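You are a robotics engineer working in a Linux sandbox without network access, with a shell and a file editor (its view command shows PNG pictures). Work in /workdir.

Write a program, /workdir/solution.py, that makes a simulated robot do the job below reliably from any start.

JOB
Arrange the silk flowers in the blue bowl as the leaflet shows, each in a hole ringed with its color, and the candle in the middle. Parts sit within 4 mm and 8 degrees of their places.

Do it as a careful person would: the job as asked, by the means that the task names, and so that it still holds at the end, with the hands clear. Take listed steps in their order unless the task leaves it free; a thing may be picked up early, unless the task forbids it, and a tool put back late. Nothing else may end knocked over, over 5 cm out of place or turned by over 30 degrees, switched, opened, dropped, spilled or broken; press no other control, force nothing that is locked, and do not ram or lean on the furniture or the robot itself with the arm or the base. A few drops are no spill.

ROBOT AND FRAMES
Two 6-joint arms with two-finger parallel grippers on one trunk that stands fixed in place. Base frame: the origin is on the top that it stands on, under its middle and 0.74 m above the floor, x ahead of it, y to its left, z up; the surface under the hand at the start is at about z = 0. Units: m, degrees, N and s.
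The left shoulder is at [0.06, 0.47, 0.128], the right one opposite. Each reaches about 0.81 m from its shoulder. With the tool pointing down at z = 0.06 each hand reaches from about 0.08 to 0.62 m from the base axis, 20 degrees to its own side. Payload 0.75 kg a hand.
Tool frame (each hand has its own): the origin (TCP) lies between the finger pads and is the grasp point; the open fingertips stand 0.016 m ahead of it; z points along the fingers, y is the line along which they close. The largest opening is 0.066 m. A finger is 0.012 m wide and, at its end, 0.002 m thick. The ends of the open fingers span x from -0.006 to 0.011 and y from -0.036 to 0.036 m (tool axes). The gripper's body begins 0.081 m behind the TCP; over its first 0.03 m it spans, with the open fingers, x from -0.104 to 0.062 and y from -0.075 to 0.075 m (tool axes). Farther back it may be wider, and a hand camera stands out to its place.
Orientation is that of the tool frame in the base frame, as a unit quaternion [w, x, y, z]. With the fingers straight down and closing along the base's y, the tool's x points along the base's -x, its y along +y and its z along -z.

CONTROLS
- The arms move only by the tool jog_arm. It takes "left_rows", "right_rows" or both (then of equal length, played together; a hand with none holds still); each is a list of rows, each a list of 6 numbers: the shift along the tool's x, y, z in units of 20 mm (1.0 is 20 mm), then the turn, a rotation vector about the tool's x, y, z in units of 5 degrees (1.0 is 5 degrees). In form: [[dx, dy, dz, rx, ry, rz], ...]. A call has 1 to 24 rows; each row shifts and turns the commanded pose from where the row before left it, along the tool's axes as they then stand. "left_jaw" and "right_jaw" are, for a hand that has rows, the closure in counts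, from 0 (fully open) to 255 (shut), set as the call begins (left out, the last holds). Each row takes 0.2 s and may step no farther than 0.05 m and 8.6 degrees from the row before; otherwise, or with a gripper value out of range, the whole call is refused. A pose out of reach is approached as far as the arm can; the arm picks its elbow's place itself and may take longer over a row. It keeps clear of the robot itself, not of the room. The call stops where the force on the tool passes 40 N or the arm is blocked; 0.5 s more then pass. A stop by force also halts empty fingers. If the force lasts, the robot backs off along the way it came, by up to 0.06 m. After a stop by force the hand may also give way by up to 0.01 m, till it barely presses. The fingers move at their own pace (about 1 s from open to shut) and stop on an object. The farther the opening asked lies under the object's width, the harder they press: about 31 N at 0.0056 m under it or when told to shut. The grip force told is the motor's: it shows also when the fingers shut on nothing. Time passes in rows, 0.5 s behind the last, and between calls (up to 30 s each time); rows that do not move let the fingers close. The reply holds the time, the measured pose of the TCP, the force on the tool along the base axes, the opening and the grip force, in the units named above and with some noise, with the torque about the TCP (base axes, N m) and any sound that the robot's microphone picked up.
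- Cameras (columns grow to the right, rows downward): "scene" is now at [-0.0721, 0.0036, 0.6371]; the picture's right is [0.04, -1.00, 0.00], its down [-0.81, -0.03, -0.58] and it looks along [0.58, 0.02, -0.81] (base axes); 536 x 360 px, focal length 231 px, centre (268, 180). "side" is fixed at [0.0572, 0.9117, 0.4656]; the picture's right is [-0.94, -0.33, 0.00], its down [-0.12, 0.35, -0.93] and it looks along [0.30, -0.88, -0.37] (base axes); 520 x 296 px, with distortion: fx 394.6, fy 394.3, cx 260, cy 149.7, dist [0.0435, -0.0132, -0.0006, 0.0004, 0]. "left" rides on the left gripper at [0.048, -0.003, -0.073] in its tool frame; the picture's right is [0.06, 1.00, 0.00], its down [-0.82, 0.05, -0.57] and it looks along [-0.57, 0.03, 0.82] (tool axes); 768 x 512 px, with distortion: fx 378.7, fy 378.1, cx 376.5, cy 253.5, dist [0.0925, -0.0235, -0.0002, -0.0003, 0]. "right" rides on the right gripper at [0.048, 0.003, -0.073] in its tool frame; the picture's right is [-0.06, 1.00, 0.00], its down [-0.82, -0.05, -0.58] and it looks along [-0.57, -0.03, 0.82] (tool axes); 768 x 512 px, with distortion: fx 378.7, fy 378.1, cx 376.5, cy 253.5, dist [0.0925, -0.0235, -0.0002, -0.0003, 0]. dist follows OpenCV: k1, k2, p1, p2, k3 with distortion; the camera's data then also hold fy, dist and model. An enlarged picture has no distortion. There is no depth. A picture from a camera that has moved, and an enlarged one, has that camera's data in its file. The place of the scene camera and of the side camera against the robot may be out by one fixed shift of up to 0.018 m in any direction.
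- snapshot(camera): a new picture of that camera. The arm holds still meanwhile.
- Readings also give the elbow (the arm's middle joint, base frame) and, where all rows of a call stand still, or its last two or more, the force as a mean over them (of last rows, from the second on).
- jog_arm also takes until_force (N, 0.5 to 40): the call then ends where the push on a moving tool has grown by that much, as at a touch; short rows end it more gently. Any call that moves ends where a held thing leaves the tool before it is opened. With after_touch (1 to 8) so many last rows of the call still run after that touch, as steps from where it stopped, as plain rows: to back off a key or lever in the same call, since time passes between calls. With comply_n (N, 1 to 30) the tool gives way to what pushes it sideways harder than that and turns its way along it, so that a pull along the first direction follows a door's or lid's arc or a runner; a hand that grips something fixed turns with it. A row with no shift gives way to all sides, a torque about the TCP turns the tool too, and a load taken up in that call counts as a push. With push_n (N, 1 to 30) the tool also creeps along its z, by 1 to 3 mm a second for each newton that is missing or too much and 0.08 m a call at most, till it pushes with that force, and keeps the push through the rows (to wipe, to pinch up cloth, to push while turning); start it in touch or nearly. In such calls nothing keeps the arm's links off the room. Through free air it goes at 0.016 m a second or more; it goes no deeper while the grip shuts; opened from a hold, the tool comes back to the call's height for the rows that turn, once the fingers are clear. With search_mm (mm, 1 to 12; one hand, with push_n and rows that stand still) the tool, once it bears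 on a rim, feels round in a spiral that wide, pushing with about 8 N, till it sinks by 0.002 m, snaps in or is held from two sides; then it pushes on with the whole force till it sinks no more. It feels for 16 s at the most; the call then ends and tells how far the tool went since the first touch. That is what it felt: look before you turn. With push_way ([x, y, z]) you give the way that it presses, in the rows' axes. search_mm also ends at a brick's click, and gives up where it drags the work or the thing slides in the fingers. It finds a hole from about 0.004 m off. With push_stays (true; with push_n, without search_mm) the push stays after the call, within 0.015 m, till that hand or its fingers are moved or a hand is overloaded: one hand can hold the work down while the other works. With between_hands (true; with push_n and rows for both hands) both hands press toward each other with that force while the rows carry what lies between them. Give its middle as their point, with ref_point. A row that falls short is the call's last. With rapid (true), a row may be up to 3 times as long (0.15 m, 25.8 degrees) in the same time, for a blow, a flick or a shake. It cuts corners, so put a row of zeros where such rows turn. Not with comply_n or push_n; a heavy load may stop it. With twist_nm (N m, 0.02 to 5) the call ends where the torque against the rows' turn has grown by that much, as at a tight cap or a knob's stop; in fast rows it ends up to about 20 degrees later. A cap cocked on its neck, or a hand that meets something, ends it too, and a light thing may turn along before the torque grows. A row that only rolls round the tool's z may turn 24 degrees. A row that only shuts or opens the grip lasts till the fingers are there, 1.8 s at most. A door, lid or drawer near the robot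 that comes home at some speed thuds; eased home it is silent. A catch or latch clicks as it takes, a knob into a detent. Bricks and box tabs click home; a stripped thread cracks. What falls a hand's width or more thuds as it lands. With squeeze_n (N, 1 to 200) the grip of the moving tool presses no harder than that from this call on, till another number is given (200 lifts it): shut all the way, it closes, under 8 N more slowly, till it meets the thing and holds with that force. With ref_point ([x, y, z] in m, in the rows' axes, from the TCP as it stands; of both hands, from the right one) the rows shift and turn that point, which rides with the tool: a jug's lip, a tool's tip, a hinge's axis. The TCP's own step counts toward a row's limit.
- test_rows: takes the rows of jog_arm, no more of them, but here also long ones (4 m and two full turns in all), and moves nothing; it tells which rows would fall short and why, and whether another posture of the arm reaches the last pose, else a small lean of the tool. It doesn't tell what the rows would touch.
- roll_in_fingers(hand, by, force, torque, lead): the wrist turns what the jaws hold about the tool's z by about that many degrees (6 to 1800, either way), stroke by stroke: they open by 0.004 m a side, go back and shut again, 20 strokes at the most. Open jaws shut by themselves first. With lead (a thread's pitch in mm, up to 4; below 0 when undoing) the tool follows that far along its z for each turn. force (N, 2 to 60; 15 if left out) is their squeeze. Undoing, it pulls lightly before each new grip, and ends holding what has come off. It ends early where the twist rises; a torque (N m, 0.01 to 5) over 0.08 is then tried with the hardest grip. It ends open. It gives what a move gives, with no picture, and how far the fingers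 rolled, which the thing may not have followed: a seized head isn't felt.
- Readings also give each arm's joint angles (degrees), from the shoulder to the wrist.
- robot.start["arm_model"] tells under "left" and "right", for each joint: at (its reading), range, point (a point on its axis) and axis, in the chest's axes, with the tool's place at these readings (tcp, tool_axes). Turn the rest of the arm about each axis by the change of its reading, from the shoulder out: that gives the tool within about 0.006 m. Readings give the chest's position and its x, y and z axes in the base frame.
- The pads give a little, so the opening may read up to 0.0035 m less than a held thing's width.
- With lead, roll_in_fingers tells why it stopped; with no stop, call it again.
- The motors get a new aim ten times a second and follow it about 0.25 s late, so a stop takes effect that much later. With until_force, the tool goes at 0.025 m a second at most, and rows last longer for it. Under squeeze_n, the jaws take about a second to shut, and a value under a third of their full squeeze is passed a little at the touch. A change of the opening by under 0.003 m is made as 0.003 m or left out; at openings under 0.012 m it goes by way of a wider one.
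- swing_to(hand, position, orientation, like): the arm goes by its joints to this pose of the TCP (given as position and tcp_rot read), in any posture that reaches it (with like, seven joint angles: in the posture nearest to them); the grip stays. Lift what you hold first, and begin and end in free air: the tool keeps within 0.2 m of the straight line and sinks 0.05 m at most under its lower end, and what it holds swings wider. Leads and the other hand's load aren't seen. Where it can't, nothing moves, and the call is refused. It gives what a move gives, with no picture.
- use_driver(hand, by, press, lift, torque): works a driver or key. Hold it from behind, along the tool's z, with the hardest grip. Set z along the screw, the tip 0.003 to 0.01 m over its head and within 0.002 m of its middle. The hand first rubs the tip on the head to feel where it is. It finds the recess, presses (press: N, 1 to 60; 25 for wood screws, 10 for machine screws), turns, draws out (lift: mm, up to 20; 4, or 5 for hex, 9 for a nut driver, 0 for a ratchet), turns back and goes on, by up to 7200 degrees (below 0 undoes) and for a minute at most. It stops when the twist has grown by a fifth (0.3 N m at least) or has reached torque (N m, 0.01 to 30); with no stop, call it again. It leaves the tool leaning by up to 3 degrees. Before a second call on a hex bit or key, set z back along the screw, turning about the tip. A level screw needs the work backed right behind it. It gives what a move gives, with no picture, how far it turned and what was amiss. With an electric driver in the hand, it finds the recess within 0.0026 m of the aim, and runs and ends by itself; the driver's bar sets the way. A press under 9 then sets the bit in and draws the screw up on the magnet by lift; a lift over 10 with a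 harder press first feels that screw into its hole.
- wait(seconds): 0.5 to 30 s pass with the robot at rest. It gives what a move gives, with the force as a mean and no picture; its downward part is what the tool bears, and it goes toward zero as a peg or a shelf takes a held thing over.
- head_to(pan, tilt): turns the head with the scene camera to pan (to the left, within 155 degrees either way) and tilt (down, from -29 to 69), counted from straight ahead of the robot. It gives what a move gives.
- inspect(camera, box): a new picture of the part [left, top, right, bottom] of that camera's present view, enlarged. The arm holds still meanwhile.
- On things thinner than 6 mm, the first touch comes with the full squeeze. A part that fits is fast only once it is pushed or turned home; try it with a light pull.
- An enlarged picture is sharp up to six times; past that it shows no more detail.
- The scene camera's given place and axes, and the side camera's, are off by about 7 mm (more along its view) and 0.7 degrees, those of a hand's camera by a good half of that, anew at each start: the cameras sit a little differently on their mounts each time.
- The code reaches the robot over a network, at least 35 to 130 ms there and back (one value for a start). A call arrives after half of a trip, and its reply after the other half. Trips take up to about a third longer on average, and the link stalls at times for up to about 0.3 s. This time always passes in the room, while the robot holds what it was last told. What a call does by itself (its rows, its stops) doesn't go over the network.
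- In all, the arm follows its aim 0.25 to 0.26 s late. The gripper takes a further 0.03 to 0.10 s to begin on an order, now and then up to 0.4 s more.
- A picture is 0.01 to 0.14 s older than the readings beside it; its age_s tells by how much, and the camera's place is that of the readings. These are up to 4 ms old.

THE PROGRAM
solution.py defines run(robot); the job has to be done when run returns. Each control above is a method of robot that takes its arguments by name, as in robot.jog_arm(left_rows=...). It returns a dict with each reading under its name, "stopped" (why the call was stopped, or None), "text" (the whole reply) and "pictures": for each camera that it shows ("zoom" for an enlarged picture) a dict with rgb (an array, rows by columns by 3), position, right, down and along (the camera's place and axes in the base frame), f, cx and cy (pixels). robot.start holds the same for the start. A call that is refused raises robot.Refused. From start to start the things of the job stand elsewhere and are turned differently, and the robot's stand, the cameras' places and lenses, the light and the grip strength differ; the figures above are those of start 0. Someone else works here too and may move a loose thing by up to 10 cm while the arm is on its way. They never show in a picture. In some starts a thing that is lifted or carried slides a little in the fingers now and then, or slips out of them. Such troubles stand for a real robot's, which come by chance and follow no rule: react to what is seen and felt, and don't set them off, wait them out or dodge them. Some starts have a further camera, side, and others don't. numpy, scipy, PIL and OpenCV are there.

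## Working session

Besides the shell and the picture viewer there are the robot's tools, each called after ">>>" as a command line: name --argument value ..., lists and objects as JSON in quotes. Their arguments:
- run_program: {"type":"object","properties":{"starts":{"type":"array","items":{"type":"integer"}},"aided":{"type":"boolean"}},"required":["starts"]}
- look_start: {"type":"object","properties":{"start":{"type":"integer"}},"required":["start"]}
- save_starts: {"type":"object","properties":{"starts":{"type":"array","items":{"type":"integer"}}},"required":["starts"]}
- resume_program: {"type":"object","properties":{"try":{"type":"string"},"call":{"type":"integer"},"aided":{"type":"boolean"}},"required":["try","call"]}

Start 0 reads:
time_s: 0.0
left_position: [0.3231, 0.1423, 0.24]
left_tcp_rot: [-0.007, 0.003, 1.0, 0.008]
left_force: [-1.0, 0.1, -0.6]
left_wrist_torque: [0.03, 0.0, 0.0]
left_gripper_width: 0.0659
left_gripper_force: 0.0
left_joint angles: [51.2, 13.2, 0.0, 70.4, 0.1, 97.7, 50.8]
left_elbow: [0.1389, 0.3708, 0.4068]
right_position: [0.3256, -0.1351, 0.2399]
right_tcp_rot: [-0.008, -0.004, 1.0, -0.01]
right_force: [-0.3, -0.3, -0.4]
right_wrist_torque: [0.0, 0.0, 0.0]
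right_gripper_width: 0.0659
right_gripper_force: 0.1
right_joint angles: [51.6, 14.9, 0.0, 68.0, 0.1, 98.5, 51.1]
right_elbow: [0.1439, -0.3649, 0.4029]
chest position: [0.0, 0.0, 0.128]
chest axes: [[1.0, 0.0, 0.0], [0.0, 1.0, 0.0], [0.0, 0.0, 1.0]]
head pan, tilt: [2.3, 54.4]
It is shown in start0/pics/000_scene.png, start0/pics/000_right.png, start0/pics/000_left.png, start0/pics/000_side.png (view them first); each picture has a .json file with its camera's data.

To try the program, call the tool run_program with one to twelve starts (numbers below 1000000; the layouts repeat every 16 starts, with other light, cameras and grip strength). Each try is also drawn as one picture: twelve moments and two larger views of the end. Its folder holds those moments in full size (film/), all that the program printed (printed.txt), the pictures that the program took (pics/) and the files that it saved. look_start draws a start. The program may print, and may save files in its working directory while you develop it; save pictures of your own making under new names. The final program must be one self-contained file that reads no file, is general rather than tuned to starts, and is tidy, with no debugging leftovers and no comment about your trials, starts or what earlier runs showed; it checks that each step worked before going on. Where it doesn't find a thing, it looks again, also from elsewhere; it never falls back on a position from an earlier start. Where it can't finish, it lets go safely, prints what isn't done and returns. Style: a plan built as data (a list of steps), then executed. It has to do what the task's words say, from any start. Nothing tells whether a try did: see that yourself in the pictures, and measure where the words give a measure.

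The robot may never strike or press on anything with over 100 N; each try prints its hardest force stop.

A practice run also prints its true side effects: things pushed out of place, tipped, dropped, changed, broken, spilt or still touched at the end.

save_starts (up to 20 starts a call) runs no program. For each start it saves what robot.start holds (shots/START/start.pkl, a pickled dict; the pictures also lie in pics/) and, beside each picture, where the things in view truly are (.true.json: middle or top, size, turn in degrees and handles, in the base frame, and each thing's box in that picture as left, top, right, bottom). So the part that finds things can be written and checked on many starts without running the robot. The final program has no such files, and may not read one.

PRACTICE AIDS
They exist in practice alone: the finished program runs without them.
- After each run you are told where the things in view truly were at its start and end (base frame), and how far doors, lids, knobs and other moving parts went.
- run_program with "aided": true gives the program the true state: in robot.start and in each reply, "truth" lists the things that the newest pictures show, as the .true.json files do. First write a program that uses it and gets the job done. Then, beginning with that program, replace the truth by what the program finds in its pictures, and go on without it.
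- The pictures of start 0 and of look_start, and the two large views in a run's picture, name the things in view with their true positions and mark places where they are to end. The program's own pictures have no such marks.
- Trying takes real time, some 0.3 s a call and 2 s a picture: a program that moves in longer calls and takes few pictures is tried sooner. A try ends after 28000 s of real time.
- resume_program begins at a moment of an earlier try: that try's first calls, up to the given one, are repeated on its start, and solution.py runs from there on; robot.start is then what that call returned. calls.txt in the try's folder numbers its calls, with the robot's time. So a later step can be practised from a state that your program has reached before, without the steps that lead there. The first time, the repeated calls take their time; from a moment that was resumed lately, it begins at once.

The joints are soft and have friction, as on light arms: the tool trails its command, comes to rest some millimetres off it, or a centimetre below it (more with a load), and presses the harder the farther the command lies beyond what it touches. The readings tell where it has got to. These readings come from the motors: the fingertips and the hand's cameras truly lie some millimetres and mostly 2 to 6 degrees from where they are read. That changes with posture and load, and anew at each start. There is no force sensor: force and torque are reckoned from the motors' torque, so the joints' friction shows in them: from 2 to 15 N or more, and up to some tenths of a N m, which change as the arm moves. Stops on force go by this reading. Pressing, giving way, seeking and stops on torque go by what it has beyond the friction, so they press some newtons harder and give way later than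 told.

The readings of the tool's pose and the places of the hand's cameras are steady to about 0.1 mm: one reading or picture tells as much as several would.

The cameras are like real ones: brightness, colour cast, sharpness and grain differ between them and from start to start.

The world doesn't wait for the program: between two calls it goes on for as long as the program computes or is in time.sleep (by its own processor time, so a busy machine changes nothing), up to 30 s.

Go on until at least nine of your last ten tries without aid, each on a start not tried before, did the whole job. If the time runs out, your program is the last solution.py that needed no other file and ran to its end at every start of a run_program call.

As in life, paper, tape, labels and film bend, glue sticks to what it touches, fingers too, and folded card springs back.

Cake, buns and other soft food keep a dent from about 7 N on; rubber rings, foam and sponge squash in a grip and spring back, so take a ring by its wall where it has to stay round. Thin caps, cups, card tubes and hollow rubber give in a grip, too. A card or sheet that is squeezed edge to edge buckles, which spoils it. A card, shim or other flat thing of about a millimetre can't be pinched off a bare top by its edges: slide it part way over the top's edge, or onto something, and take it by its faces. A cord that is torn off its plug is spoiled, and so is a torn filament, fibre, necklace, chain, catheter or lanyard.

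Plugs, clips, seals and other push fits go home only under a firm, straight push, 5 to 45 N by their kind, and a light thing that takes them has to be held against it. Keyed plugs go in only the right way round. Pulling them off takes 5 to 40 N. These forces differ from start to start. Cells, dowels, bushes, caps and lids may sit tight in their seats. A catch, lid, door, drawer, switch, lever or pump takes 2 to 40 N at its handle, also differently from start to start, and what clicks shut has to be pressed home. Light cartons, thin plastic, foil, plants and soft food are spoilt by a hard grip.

```bash
cd /workdir; ls -laR . | head -50; cat start0/pics/*.json; nproc; free -g; python3 -c "import cv2, scipy, numpy; print(cv2.__version__, scipy.__version__, numpy.__version__)"
```

```text
.:
total 16
drwxr-xr-x  4 agent agent 4096 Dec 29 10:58 .
drwxr-xr-x 22 root  root  4096 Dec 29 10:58 ..
drwxr-xr-x  2 agent agent 4096 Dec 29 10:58 pics
drwxr-xr-x  3 agent agent 4096 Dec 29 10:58 start0

./pics:
total 8
drwxr-xr-x 2 agent agent 4096 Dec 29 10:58 .
drwxr-xr-x 4 agent agent 4096 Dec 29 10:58 ..

./start0:
total 12
drwxr-xr-x 3 agent agent 4096 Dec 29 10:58 .
drwxr-xr-x 4 agent agent 4096 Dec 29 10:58 ..
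drwxr-xr-x 2 agent agent 4096 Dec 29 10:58 pics

./start0/pics:
total 1592
drwxr-xr-x 2 agent agent   4096 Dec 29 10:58 .
drwxr-xr-x 3 agent agent   4096 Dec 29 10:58 ..
-rw-r--r-- 1 agent agent    274 Jan  1  1970 000_left.json
-rw-r--r-- 1 agent agent 572526 Jan  1  1970 000_left.png
-rw-r--r-- 1 agent agent    279 Jan  1  1970 000_right.json
-rw-r--r-- 1 agent agent 499647 Jan  1  1970 000_right.png
-rw-r--r-- 1 agent agent    199 Jan  1  1970 000_scene.json
-rw-r--r-- 1 agent agent 274309 Jan  1  1970 000_scene.png
-rw-r--r-- 1 agent agent    276 Jan  1  1970 000_side.json
-rw-r--r-- 1 agent agent 257705 Jan  1  1970 000_side.png
{"position": [0.2769, 0.1381, 0.3157], "right": [-0.0535, 0.9984, 0.018], "down": [0.826, 0.0341, 0.5627], "along": [0.5612, 0.045, -0.8265], "f": 378.7, "cx": 376.5, "cy": 253.5, "fy": 378.1, "dist": [0.0925, -0.0235, -0.0002, -0.0003, 0], "model": "radial", "age_s": 0.13}{"position": [0.2793, -0.1309, 0.3138], "right": [0.0526, 0.9984, -0.0191], "down": [0.8266, -0.0329, 0.5618], "along": [0.5604, -0.0453, -0.827], "f": 378.7, "cx": 376.5, "cy": 253.5, "fy": 378.1, "dist": [0.0925, -0.0235, -0.0002, -0.0003, 0], "model": "radial", "age_s": 0.12}{"position": [-0.0721, 0.0036, 0.6371], "right": [0.0404, -0.9992, 0.0], "down": [-0.8124, -0.0329, -0.5821], "along": [0.5817, 0.0235, -0.8131], "f": 230.6, "cx": 268.0, "cy": 180.0, "age_s": 0.112}{"position": [0.0572, 0.9117, 0.4656], "right": [-0.945, -0.327, 0.0], "down": [-0.1214, 0.3509, -0.9285], "along": [0.3036, -0.8775, -0.3713], "f": 394.6, "cx": 260.0, "cy": 149.7, "fy": 394.3, "dist": [0.0435, -0.0132, -0.0006, 0.0004, 0], "model": "radial", "age_s": 0.122}2
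               total        used        free      shared  buff/cache   available
Mem:               3           0           3           0           0           3
Swap:              0           0           0
4.12.0 1.16.1 2.3.5
```

View /workdir/start0/pics/000_scene.png

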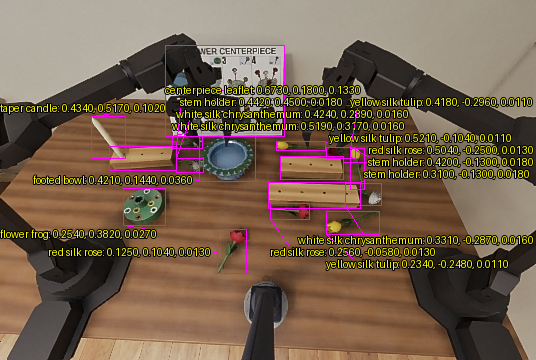

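View /workdir/start0/pics/000_right.png

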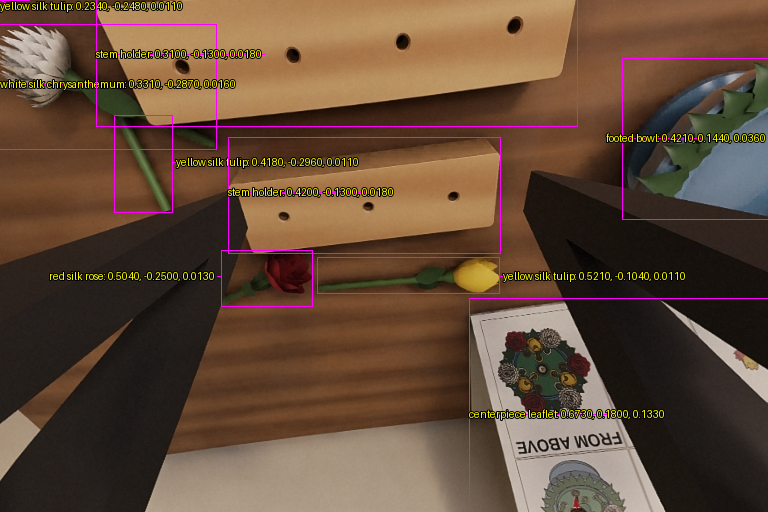

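View /workdir/start0/pics/000_left.png

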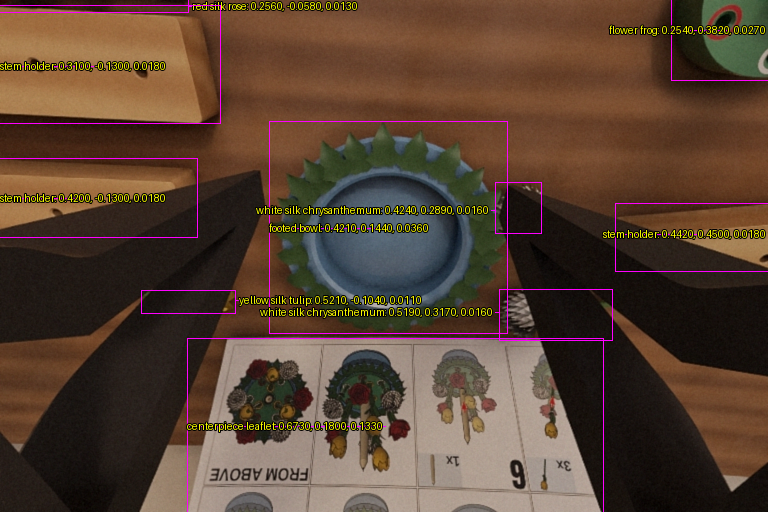

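View /workdir/start0/pics/000_side.png

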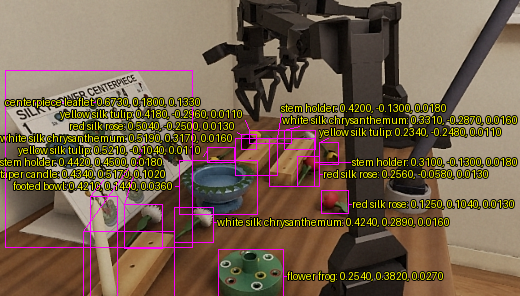

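>>> save_starts --starts '[0,1,2,3,4,5,6,7,8,9,10,11,12,13,14,15]'

```text
shots/0: start.pkl, pics/000_scene.true.json, pics/000_right.true.json, pics/000_left.true.json, pics/000_side.true.json
shots/1: start.pkl, pics/000_scene.true.json, pics/000_right.true.json, pics/000_left.true.json, pics/000_side.true.json
shots/2: start.pkl, pics/000_scene.true.json, pics/000_right.true.json, pics/000_left.true.json, pics/000_side.true.json
shots/3: start.pkl, pics/000_scene.true.json, pics/000_right.true.json, pics/000_left.true.json, pics/000_side.true.json
shots/4: start.pkl, pics/000_scene.true.json, pics/000_right.true.json, pics/000_left.true.json, pics/000_side.true.json
shots/5: start.pkl, pics/000_scene.true.json, pics/000_right.true.json, pics/000_left.true.json, pics/000_side.true.json
shots/6: start.pkl, pics/000_scene.true.json, pics/000_right.true.json, pics/000_left.true.json, pics/000_side.true.json
shots/7: start.pkl, pics/000_scene.true.json, pics/000_right.true.json, pics/000_left.true.json, pics/000_side.true.json
shots/8: start.pkl, pics/000_scene.true.json, pics/000_right.true.json, pics/000_left.true.json, pics/000_side.true.json
shots/9: start.pkl, pics/000_scene.true.json, pics/000_right.true.json, pics/000_left.true.json, pics/000_side.true.json
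shots/10: start.pkl, pics/000_scene.true.json, pics/000_right.true.json, pics/000_left.true.json, pics/000_side.true.json
shots/11: start.pkl, pics/000_scene.true.json, pics/000_right.true.json, pics/000_left.true.json, pics/000_side.true.json
shots/12: start.pkl, pics/000_scene.true.json, pics/000_right.true.json, pics/000_left.true.json, pics/000_side.true.json
shots/13: start.pkl, pics/000_scene.true.json, pics/000_right.true.json, pics/000_left.true.json, pics/000_side.true.json
shots/14: start.pkl, pics/000_scene.true.json, pics/000_right.true.json, pics/000_left.true.json, pics/000_side.true.json
shots/15: start.pkl, pics/000_scene.true.json, pics/000_right.true.json, pics/000_left.true.json, pics/000_side.true.json
```

```bash
cd /workdir; ls shots/0 shots/0/pics; cat shots/0/pics/000_scene.true.json; echo; python3 -c "
import pickle
s=pickle.load(open('shots/0/start.pkl','rb'))
for k,v in s.items():
    if k=='pictures':
        for c,p in v.items():
            print(c,{a:(b if a!='rgb' else b.shape) for a,b in p.items()})
    else: print(k,repr(v))
"
```

```text
shots/0:
pics
start.pkl

shots/0/pics:
000_left.json
000_left.png
000_left.true.json
000_right.json
000_right.png
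000_right.true.json
000_scene.json
000_scene.png
000_scene.true.json
000_side.json
000_side.png
000_side.true.json
{"time_s": 0.0, "things": [{"name": "footed bowl", "centre": [0.421, 0.144, 0.036], "size": [0.166, 0.166, 0.071], "yaw": -83.0, "tilt": 0, "foot_top_z": [0.0, 0.071], "box": [199, 136, 255, 181]}, {"name": "flower frog", "centre": [0.254, 0.382, 0.027], "size": [0.111, 0.111, 0.054], "yaw": -116.0, "tilt": 0, "foot_top_z": [0.0, 0.054], "box": [123, 188, 165, 225]}, {"name": "white silk chrysanthemum", "centre": [0.331, -0.287, 0.016], "size": [0.049, 0.05, 0.119], "yaw": -130.0, "tilt": 78, "foot_top_z": [-0.021, 0.052], "box": [345, 183, 381, 205]}, {"name": "red silk rose", "centre": [0.256, -0.058, 0.013], "size": [0.049, 0.05, 0.12], "yaw": -177.0, "tilt": 79, "foot_top_z": [-0.033, 0.058], "box": [270, 203, 309, 219]}, {"name": "white silk chrysanthemum", "centre": [0.519, 0.317, 0.016], "size": [0.049, 0.05, 0.119], "yaw": -89.0, "tilt": 78, "foot_top_z": [-0.021, 0.052], "box": [172, 136, 202, 148]}, {"name": "red silk rose", "centre": [0.125, 0.104, 0.013], "size": [0.049, 0.05, 0.12], "yaw": -104.0, "tilt": 79, "foot_top_z": [-0.033, 0.058], "box": [217, 229, 246, 273]}, {"name": "white silk chrysanthemum", "centre": [0.424, 0.289, 0.016], "size": [0.049, 0.05, 0.119], "yaw": -112.0, "tilt": 78, "foot_top_z": [-0.021, 0.052], "box": [176, 158, 203, 172]}, {"name": "red silk rose", "centre": [0.504, -0.25, 0.013], "size": [0.049, 0.05, 0.12], "yaw": 39.0, "tilt": 79, "foot_top_z": [-0.033, 0.058], "box": [326, 147, 355, 158]}, {"name": "yellow silk tulip", "centre": [0.521, -0.104, 0.011], "size": [0.036, 0.034, 0.179], "yaw": -178.0, "tilt": 85, "foot_top_z": [-0.015, 0.038], "box": [276, 141, 325, 150]}, {"name": "yellow silk tulip", "centre": [0.418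, -0.296, 0.011], "size": [0.036, 0.034, 0.179], "yaw": 93.0, "tilt": 85, "foot_top_z": [-0.015, 0.038], "box": [350, 148, 364, 189]}, {"name": "yellow silk tulip", "centre": [0.234, -0.248, 0.011], "size": [0.036, 0.034, 0.179], "yaw": -156.0, "tilt": 85, "foot_top_z": [-0.015, 0.038], "box": [326, 211, 379, 234]}, {"name": "taper candle", "centre": [0.434, 0.517, 0.102], "size": [0.02, 0.02, 0.19], "yaw": -83.0, "tilt": 0, "foot_top_z": [0.007, 0.197], "box": [91, 116, 125, 158]}, {"name": "stem holder", "centre": [0.31, -0.13, 0.018], "size": [0.272, 0.064, 0.035], "yaw": -90.0, "tilt": 0, "foot_top_z": [0.0, 0.035], "box": [268, 182, 360, 208]}, {"name": "stem holder", "centre": [0.42, -0.13, 0.018], "size": [0.204, 0.064, 0.035], "yaw": -90.0, "tilt": 0, "foot_top_z": [0.0, 0.035], "box": [280, 156, 343, 179]}, {"name": "centerpiece leaflet", "centre": [0.673, 0.18, 0.133], "size": [0.42, 0.193, 0.265], "yaw": -87.0, "tilt": 0, "foot_top_z": [0.0, 0.265], "box": [165, 45, 284, 136]}, {"name": "stem holder", "centre": [0.442, 0.45, 0.018], "size": [0.204, 0.064, 0.035], "yaw": -83.0, "tilt": 0, "foot_top_z": [0.0, 0.035], "box": [109, 146, 176, 170]}]}
stopped None
text 'time_s: 0.0\nleft_position: [0.3231, 0.1423, 0.24]\nleft_tcp_rot: [-0.007, 0.003, 1.0, 0.008]\nleft_force: [-1.0, 0.1, -0.6]\nleft_wrist_torque: [0.03, 0.0, 0.0]\nleft_gripper_width: 0.0659\nleft_gripper_force: 0.0\nleft_joint angles: [51.2, 13.2, 0.0, 70.4, 0.1, 97.7, 50.8]\nleft_elbow: [0.1389, 0.3708, 0.4068]\nright_position: [0.3256, -0.1351, 0.2399]\nright_tcp_rot: [-0.008, -0.004, 1.0, -0.01]\nright_force: [-0.3, -0.3, -0.4]\nright_wrist_torque: [0.0, 0.0, 0.0]\nright_gripper_width: 0.0659\nright_gripper_force: 0.1\nright_joint angles: [51.6, 14.9, 0.0, 68.0, 0.1, 98.5, 51.1]\nright_elbow: [0.1439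, -0.3649, 0.4029]\nchest position: [0.0, 0.0, 0.128]\nchest axes: [[1.0, 0.0, 0.0], [0.0, 1.0, 0.0], [0.0, 0.0, 1.0]]\nhead pan, tilt: [2.3, 54.4]'
time_s 0.0
left_position [0.3231, 0.1423, 0.24]
left_tcp_rot [-0.007, 0.003, 1.0, 0.008]
left_force [-1.0, 0.1, -0.6]
left_wrist_torque [0.03, 0.0, 0.0]
left_gripper_width 0.0659
left_gripper_force 0.0
left_joint angles [51.2, 13.2, 0.0, 70.4, 0.1, 97.7, 50.8]
left_elbow [0.1389, 0.3708, 0.4068]
right_position [0.3256, -0.1351, 0.2399]
right_tcp_rot [-0.008, -0.004, 1.0, -0.01]
right_force [-0.3, -0.3, -0.4]
right_wrist_torque [0.0, 0.0, 0.0]
right_gripper_width 0.0659
right_gripper_force 0.1
right_joint angles [51.6, 14.9, 0.0, 68.0, 0.1, 98.5, 51.1]
right_elbow [0.1439, -0.3649, 0.4029]
chest position [0.0, 0.0, 0.128]
chest axes [[1.0, 0.0, 0.0], [0.0, 1.0, 0.0], [0.0, 0.0, 1.0]]
head pan, tilt [2.3, 54.4]
scene {'position': array([-0.0721,  0.0036,  0.6371]), 'right': array([ 0.0404, -0.9992,  0.    ]), 'down': array([-0.8124, -0.0329, -0.5821]), 'along': array([ 0.5817,  0.0235, -0.8131]), 'f': 230.6, 'cx': 268.0, 'cy': 180.0, 'age_s': 0.112, 'rgb': (360, 536, 3)}
right {'position': array([ 0.2793, -0.1309,  0.3138]), 'right': array([ 0.0526,  0.9984, -0.0191]), 'down': array([ 0.8266, -0.0329,  0.5618]), 'along': array([ 0.5604, -0.0453, -0.827 ]), 'f': 378.7, 'cx': 376.5, 'cy': 253.5, 'fy': 378.1, 'dist': array([ 0.0925, -0.0235, -0.0002, -0.0003,  0.    ]), 'model': 'radial', 'age_s': 0.12, 'rgb': (512, 768, 3)}
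left {'position': array([0.2769, 0.1381, 0.3157]), 'right': array([-0.0535,  0.9984,  0.018 ]), 'down': array([0.826 , 0.0341, 0.5627]), 'along': array([ 0.5612,  0.045 , -0.8265]), 'f': 378.7, 'cx': 376.5, 'cy': 253.5, 'fy': 378.1, 'dist': array([ 0.0925, -0.0235, -0.0002, -0.0003,  0.    ]), 'model': 'radial', 'age_s': 0.13, 'rgb': (512, 768, 3)}
side {'position': array([0.0572, 0.9117, 0.4656]), 'right': array([-0.945, -0.327,  0.   ]), 'down': array([-0.1214,  0.3509, -0.9285]), 'along': array([ 0.3036, -0.8775, -0.3713]), 'f': 394.6, 'cx': 260.0, 'cy': 149.7, 'fy': 394.3, 'dist': array([ 0.0435, -0.0132, -0.0006,  0.0004,  0.    ]), 'model': 'radial', 'age_s': 0.122, 'rgb': (296, 520, 3)}
arm_model {'left': {'at': [51.21, 13.2, 0.0, 70.42, 0.1, 97.66, 50.83], 'range': [[-175.0, 175.0], [-104.0, 70.0], [0.0, 0.0], [2.0, 178.0], [-175.0, 175.0], [-105.0, 126.0], [-175.0, 175.0]], 'point': [[0.06, 0.47, -0.048], [0.06, 0.47, 0.0], [0.06, 0.47, 0.0], [0.1393, 0.3714, 0.2785], [0.2638, 0.2165, 0.3007], [0.326, 0.139, 0.3118], [0.3244, 0.1408, 0.2071]], 'axis': [[0.0, 0.0, -1.0], [0.7794, 0.6265, 0.0], [0.0, 0.0, 0.0], [0.7794, 0.6265, 0.0], [-0.6226, 0.7746, -0.111], [0.7795, 0.6264, -0.0017], [0.0154, -0.0165, 0.9997]], 'slides': [False, False, False, False, False, False, False], 'tcp': [0.3231, 0.1423, 0.1121], 'tool_axes': [[-0.9999, 0.0059, 0.0147], [0.0061, 0.9998, 0.0164], [-0.0146, 0.0165, -0.9998]]}, 'right': {'at': [51.57, 14.89, 0.0, 68.03, 0.05, 98.49, 51.14], 'range': [[-175.0, 175.0], [-104.0, 70.0], [0.0, 0.0], [2.0, 178.0], [-175.0, 175.0], [-105.0, 126.0], [-175.0, 175.0]], 'point': [[0.06, -0.47, -0.048], [0.06, -0.47, 0.0], [0.06, -0.47, 0.0], [0.1437, -0.3645, 0.2747], [0.267, -0.209, 0.2993], [0.3287, -0.1313, 0.3116], [0.327, -0.1333, 0.2069]], 'axis':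 [[0.0, 0.0, 1.0], [-0.7834, 0.6215, 0.0], [0.0, 0.0, 0.0], [-0.7834, 0.6215, 0.0], [0.6168, 0.7774, 0.1232], [-0.7834, 0.6215, 0.0009], [-0.0161, -0.0188, -0.9997]], 'slides': [False, False, False, False, False, False, False], 'tcp': [0.3256, -0.1351, 0.1119], 'tool_axes': [[-0.9999, -0.0067, 0.0154], [-0.007, 0.9998, -0.0187], [-0.0153, -0.0188, -0.9997]]}}
```

>>> look_start --start 1

```text
time_s: 0.0
left_position: [0.3315, 0.2552, 0.2796]
left_tcp_rot: [-0.009, 0.002, 1.0, 0.007]
left_force: [-0.2, 0.0, -0.8]
left_wrist_torque: [-0.01, -0.02, 0.02]
left_gripper_width: 0.066
left_gripper_force: 0.1
left_joint angles: [38.3, -0.9, 0.0, 81.2, 0.0, 101.0, 38.1]
left_elbow: [0.103, 0.4361, 0.4289]
right_position: [0.3478, -0.0519, 0.24]
right_tcp_rot: [-0.007, -0.005, 1.0, -0.009]
right_force: [-0.5, 0.8, 0.9]
right_wrist_torque: [-0.01, 0.02, -0.03]
right_gripper_width: 0.066
right_gripper_force: 0.0
right_joint angles: [55.4, 39.2, 0.0, 27.9, 0.1, 114.2, 54.8]
right_elbow: [0.194, -0.2759, 0.323]
chest position: [-0.0001, 0.0002, 0.128]
chest axes: [[1.0, 0.0, 0.0], [0.0, 1.0, 0.0], [0.0, 0.0, 1.0]]
head pan, tilt: [1.2, 66.3]
pictures: runs/002_start1/pics/000_scene.png, runs/002_start1/pics/000_right.png, runs/002_start1/pics/000_left.png, runs/002_start1/pics/000_side.png
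```

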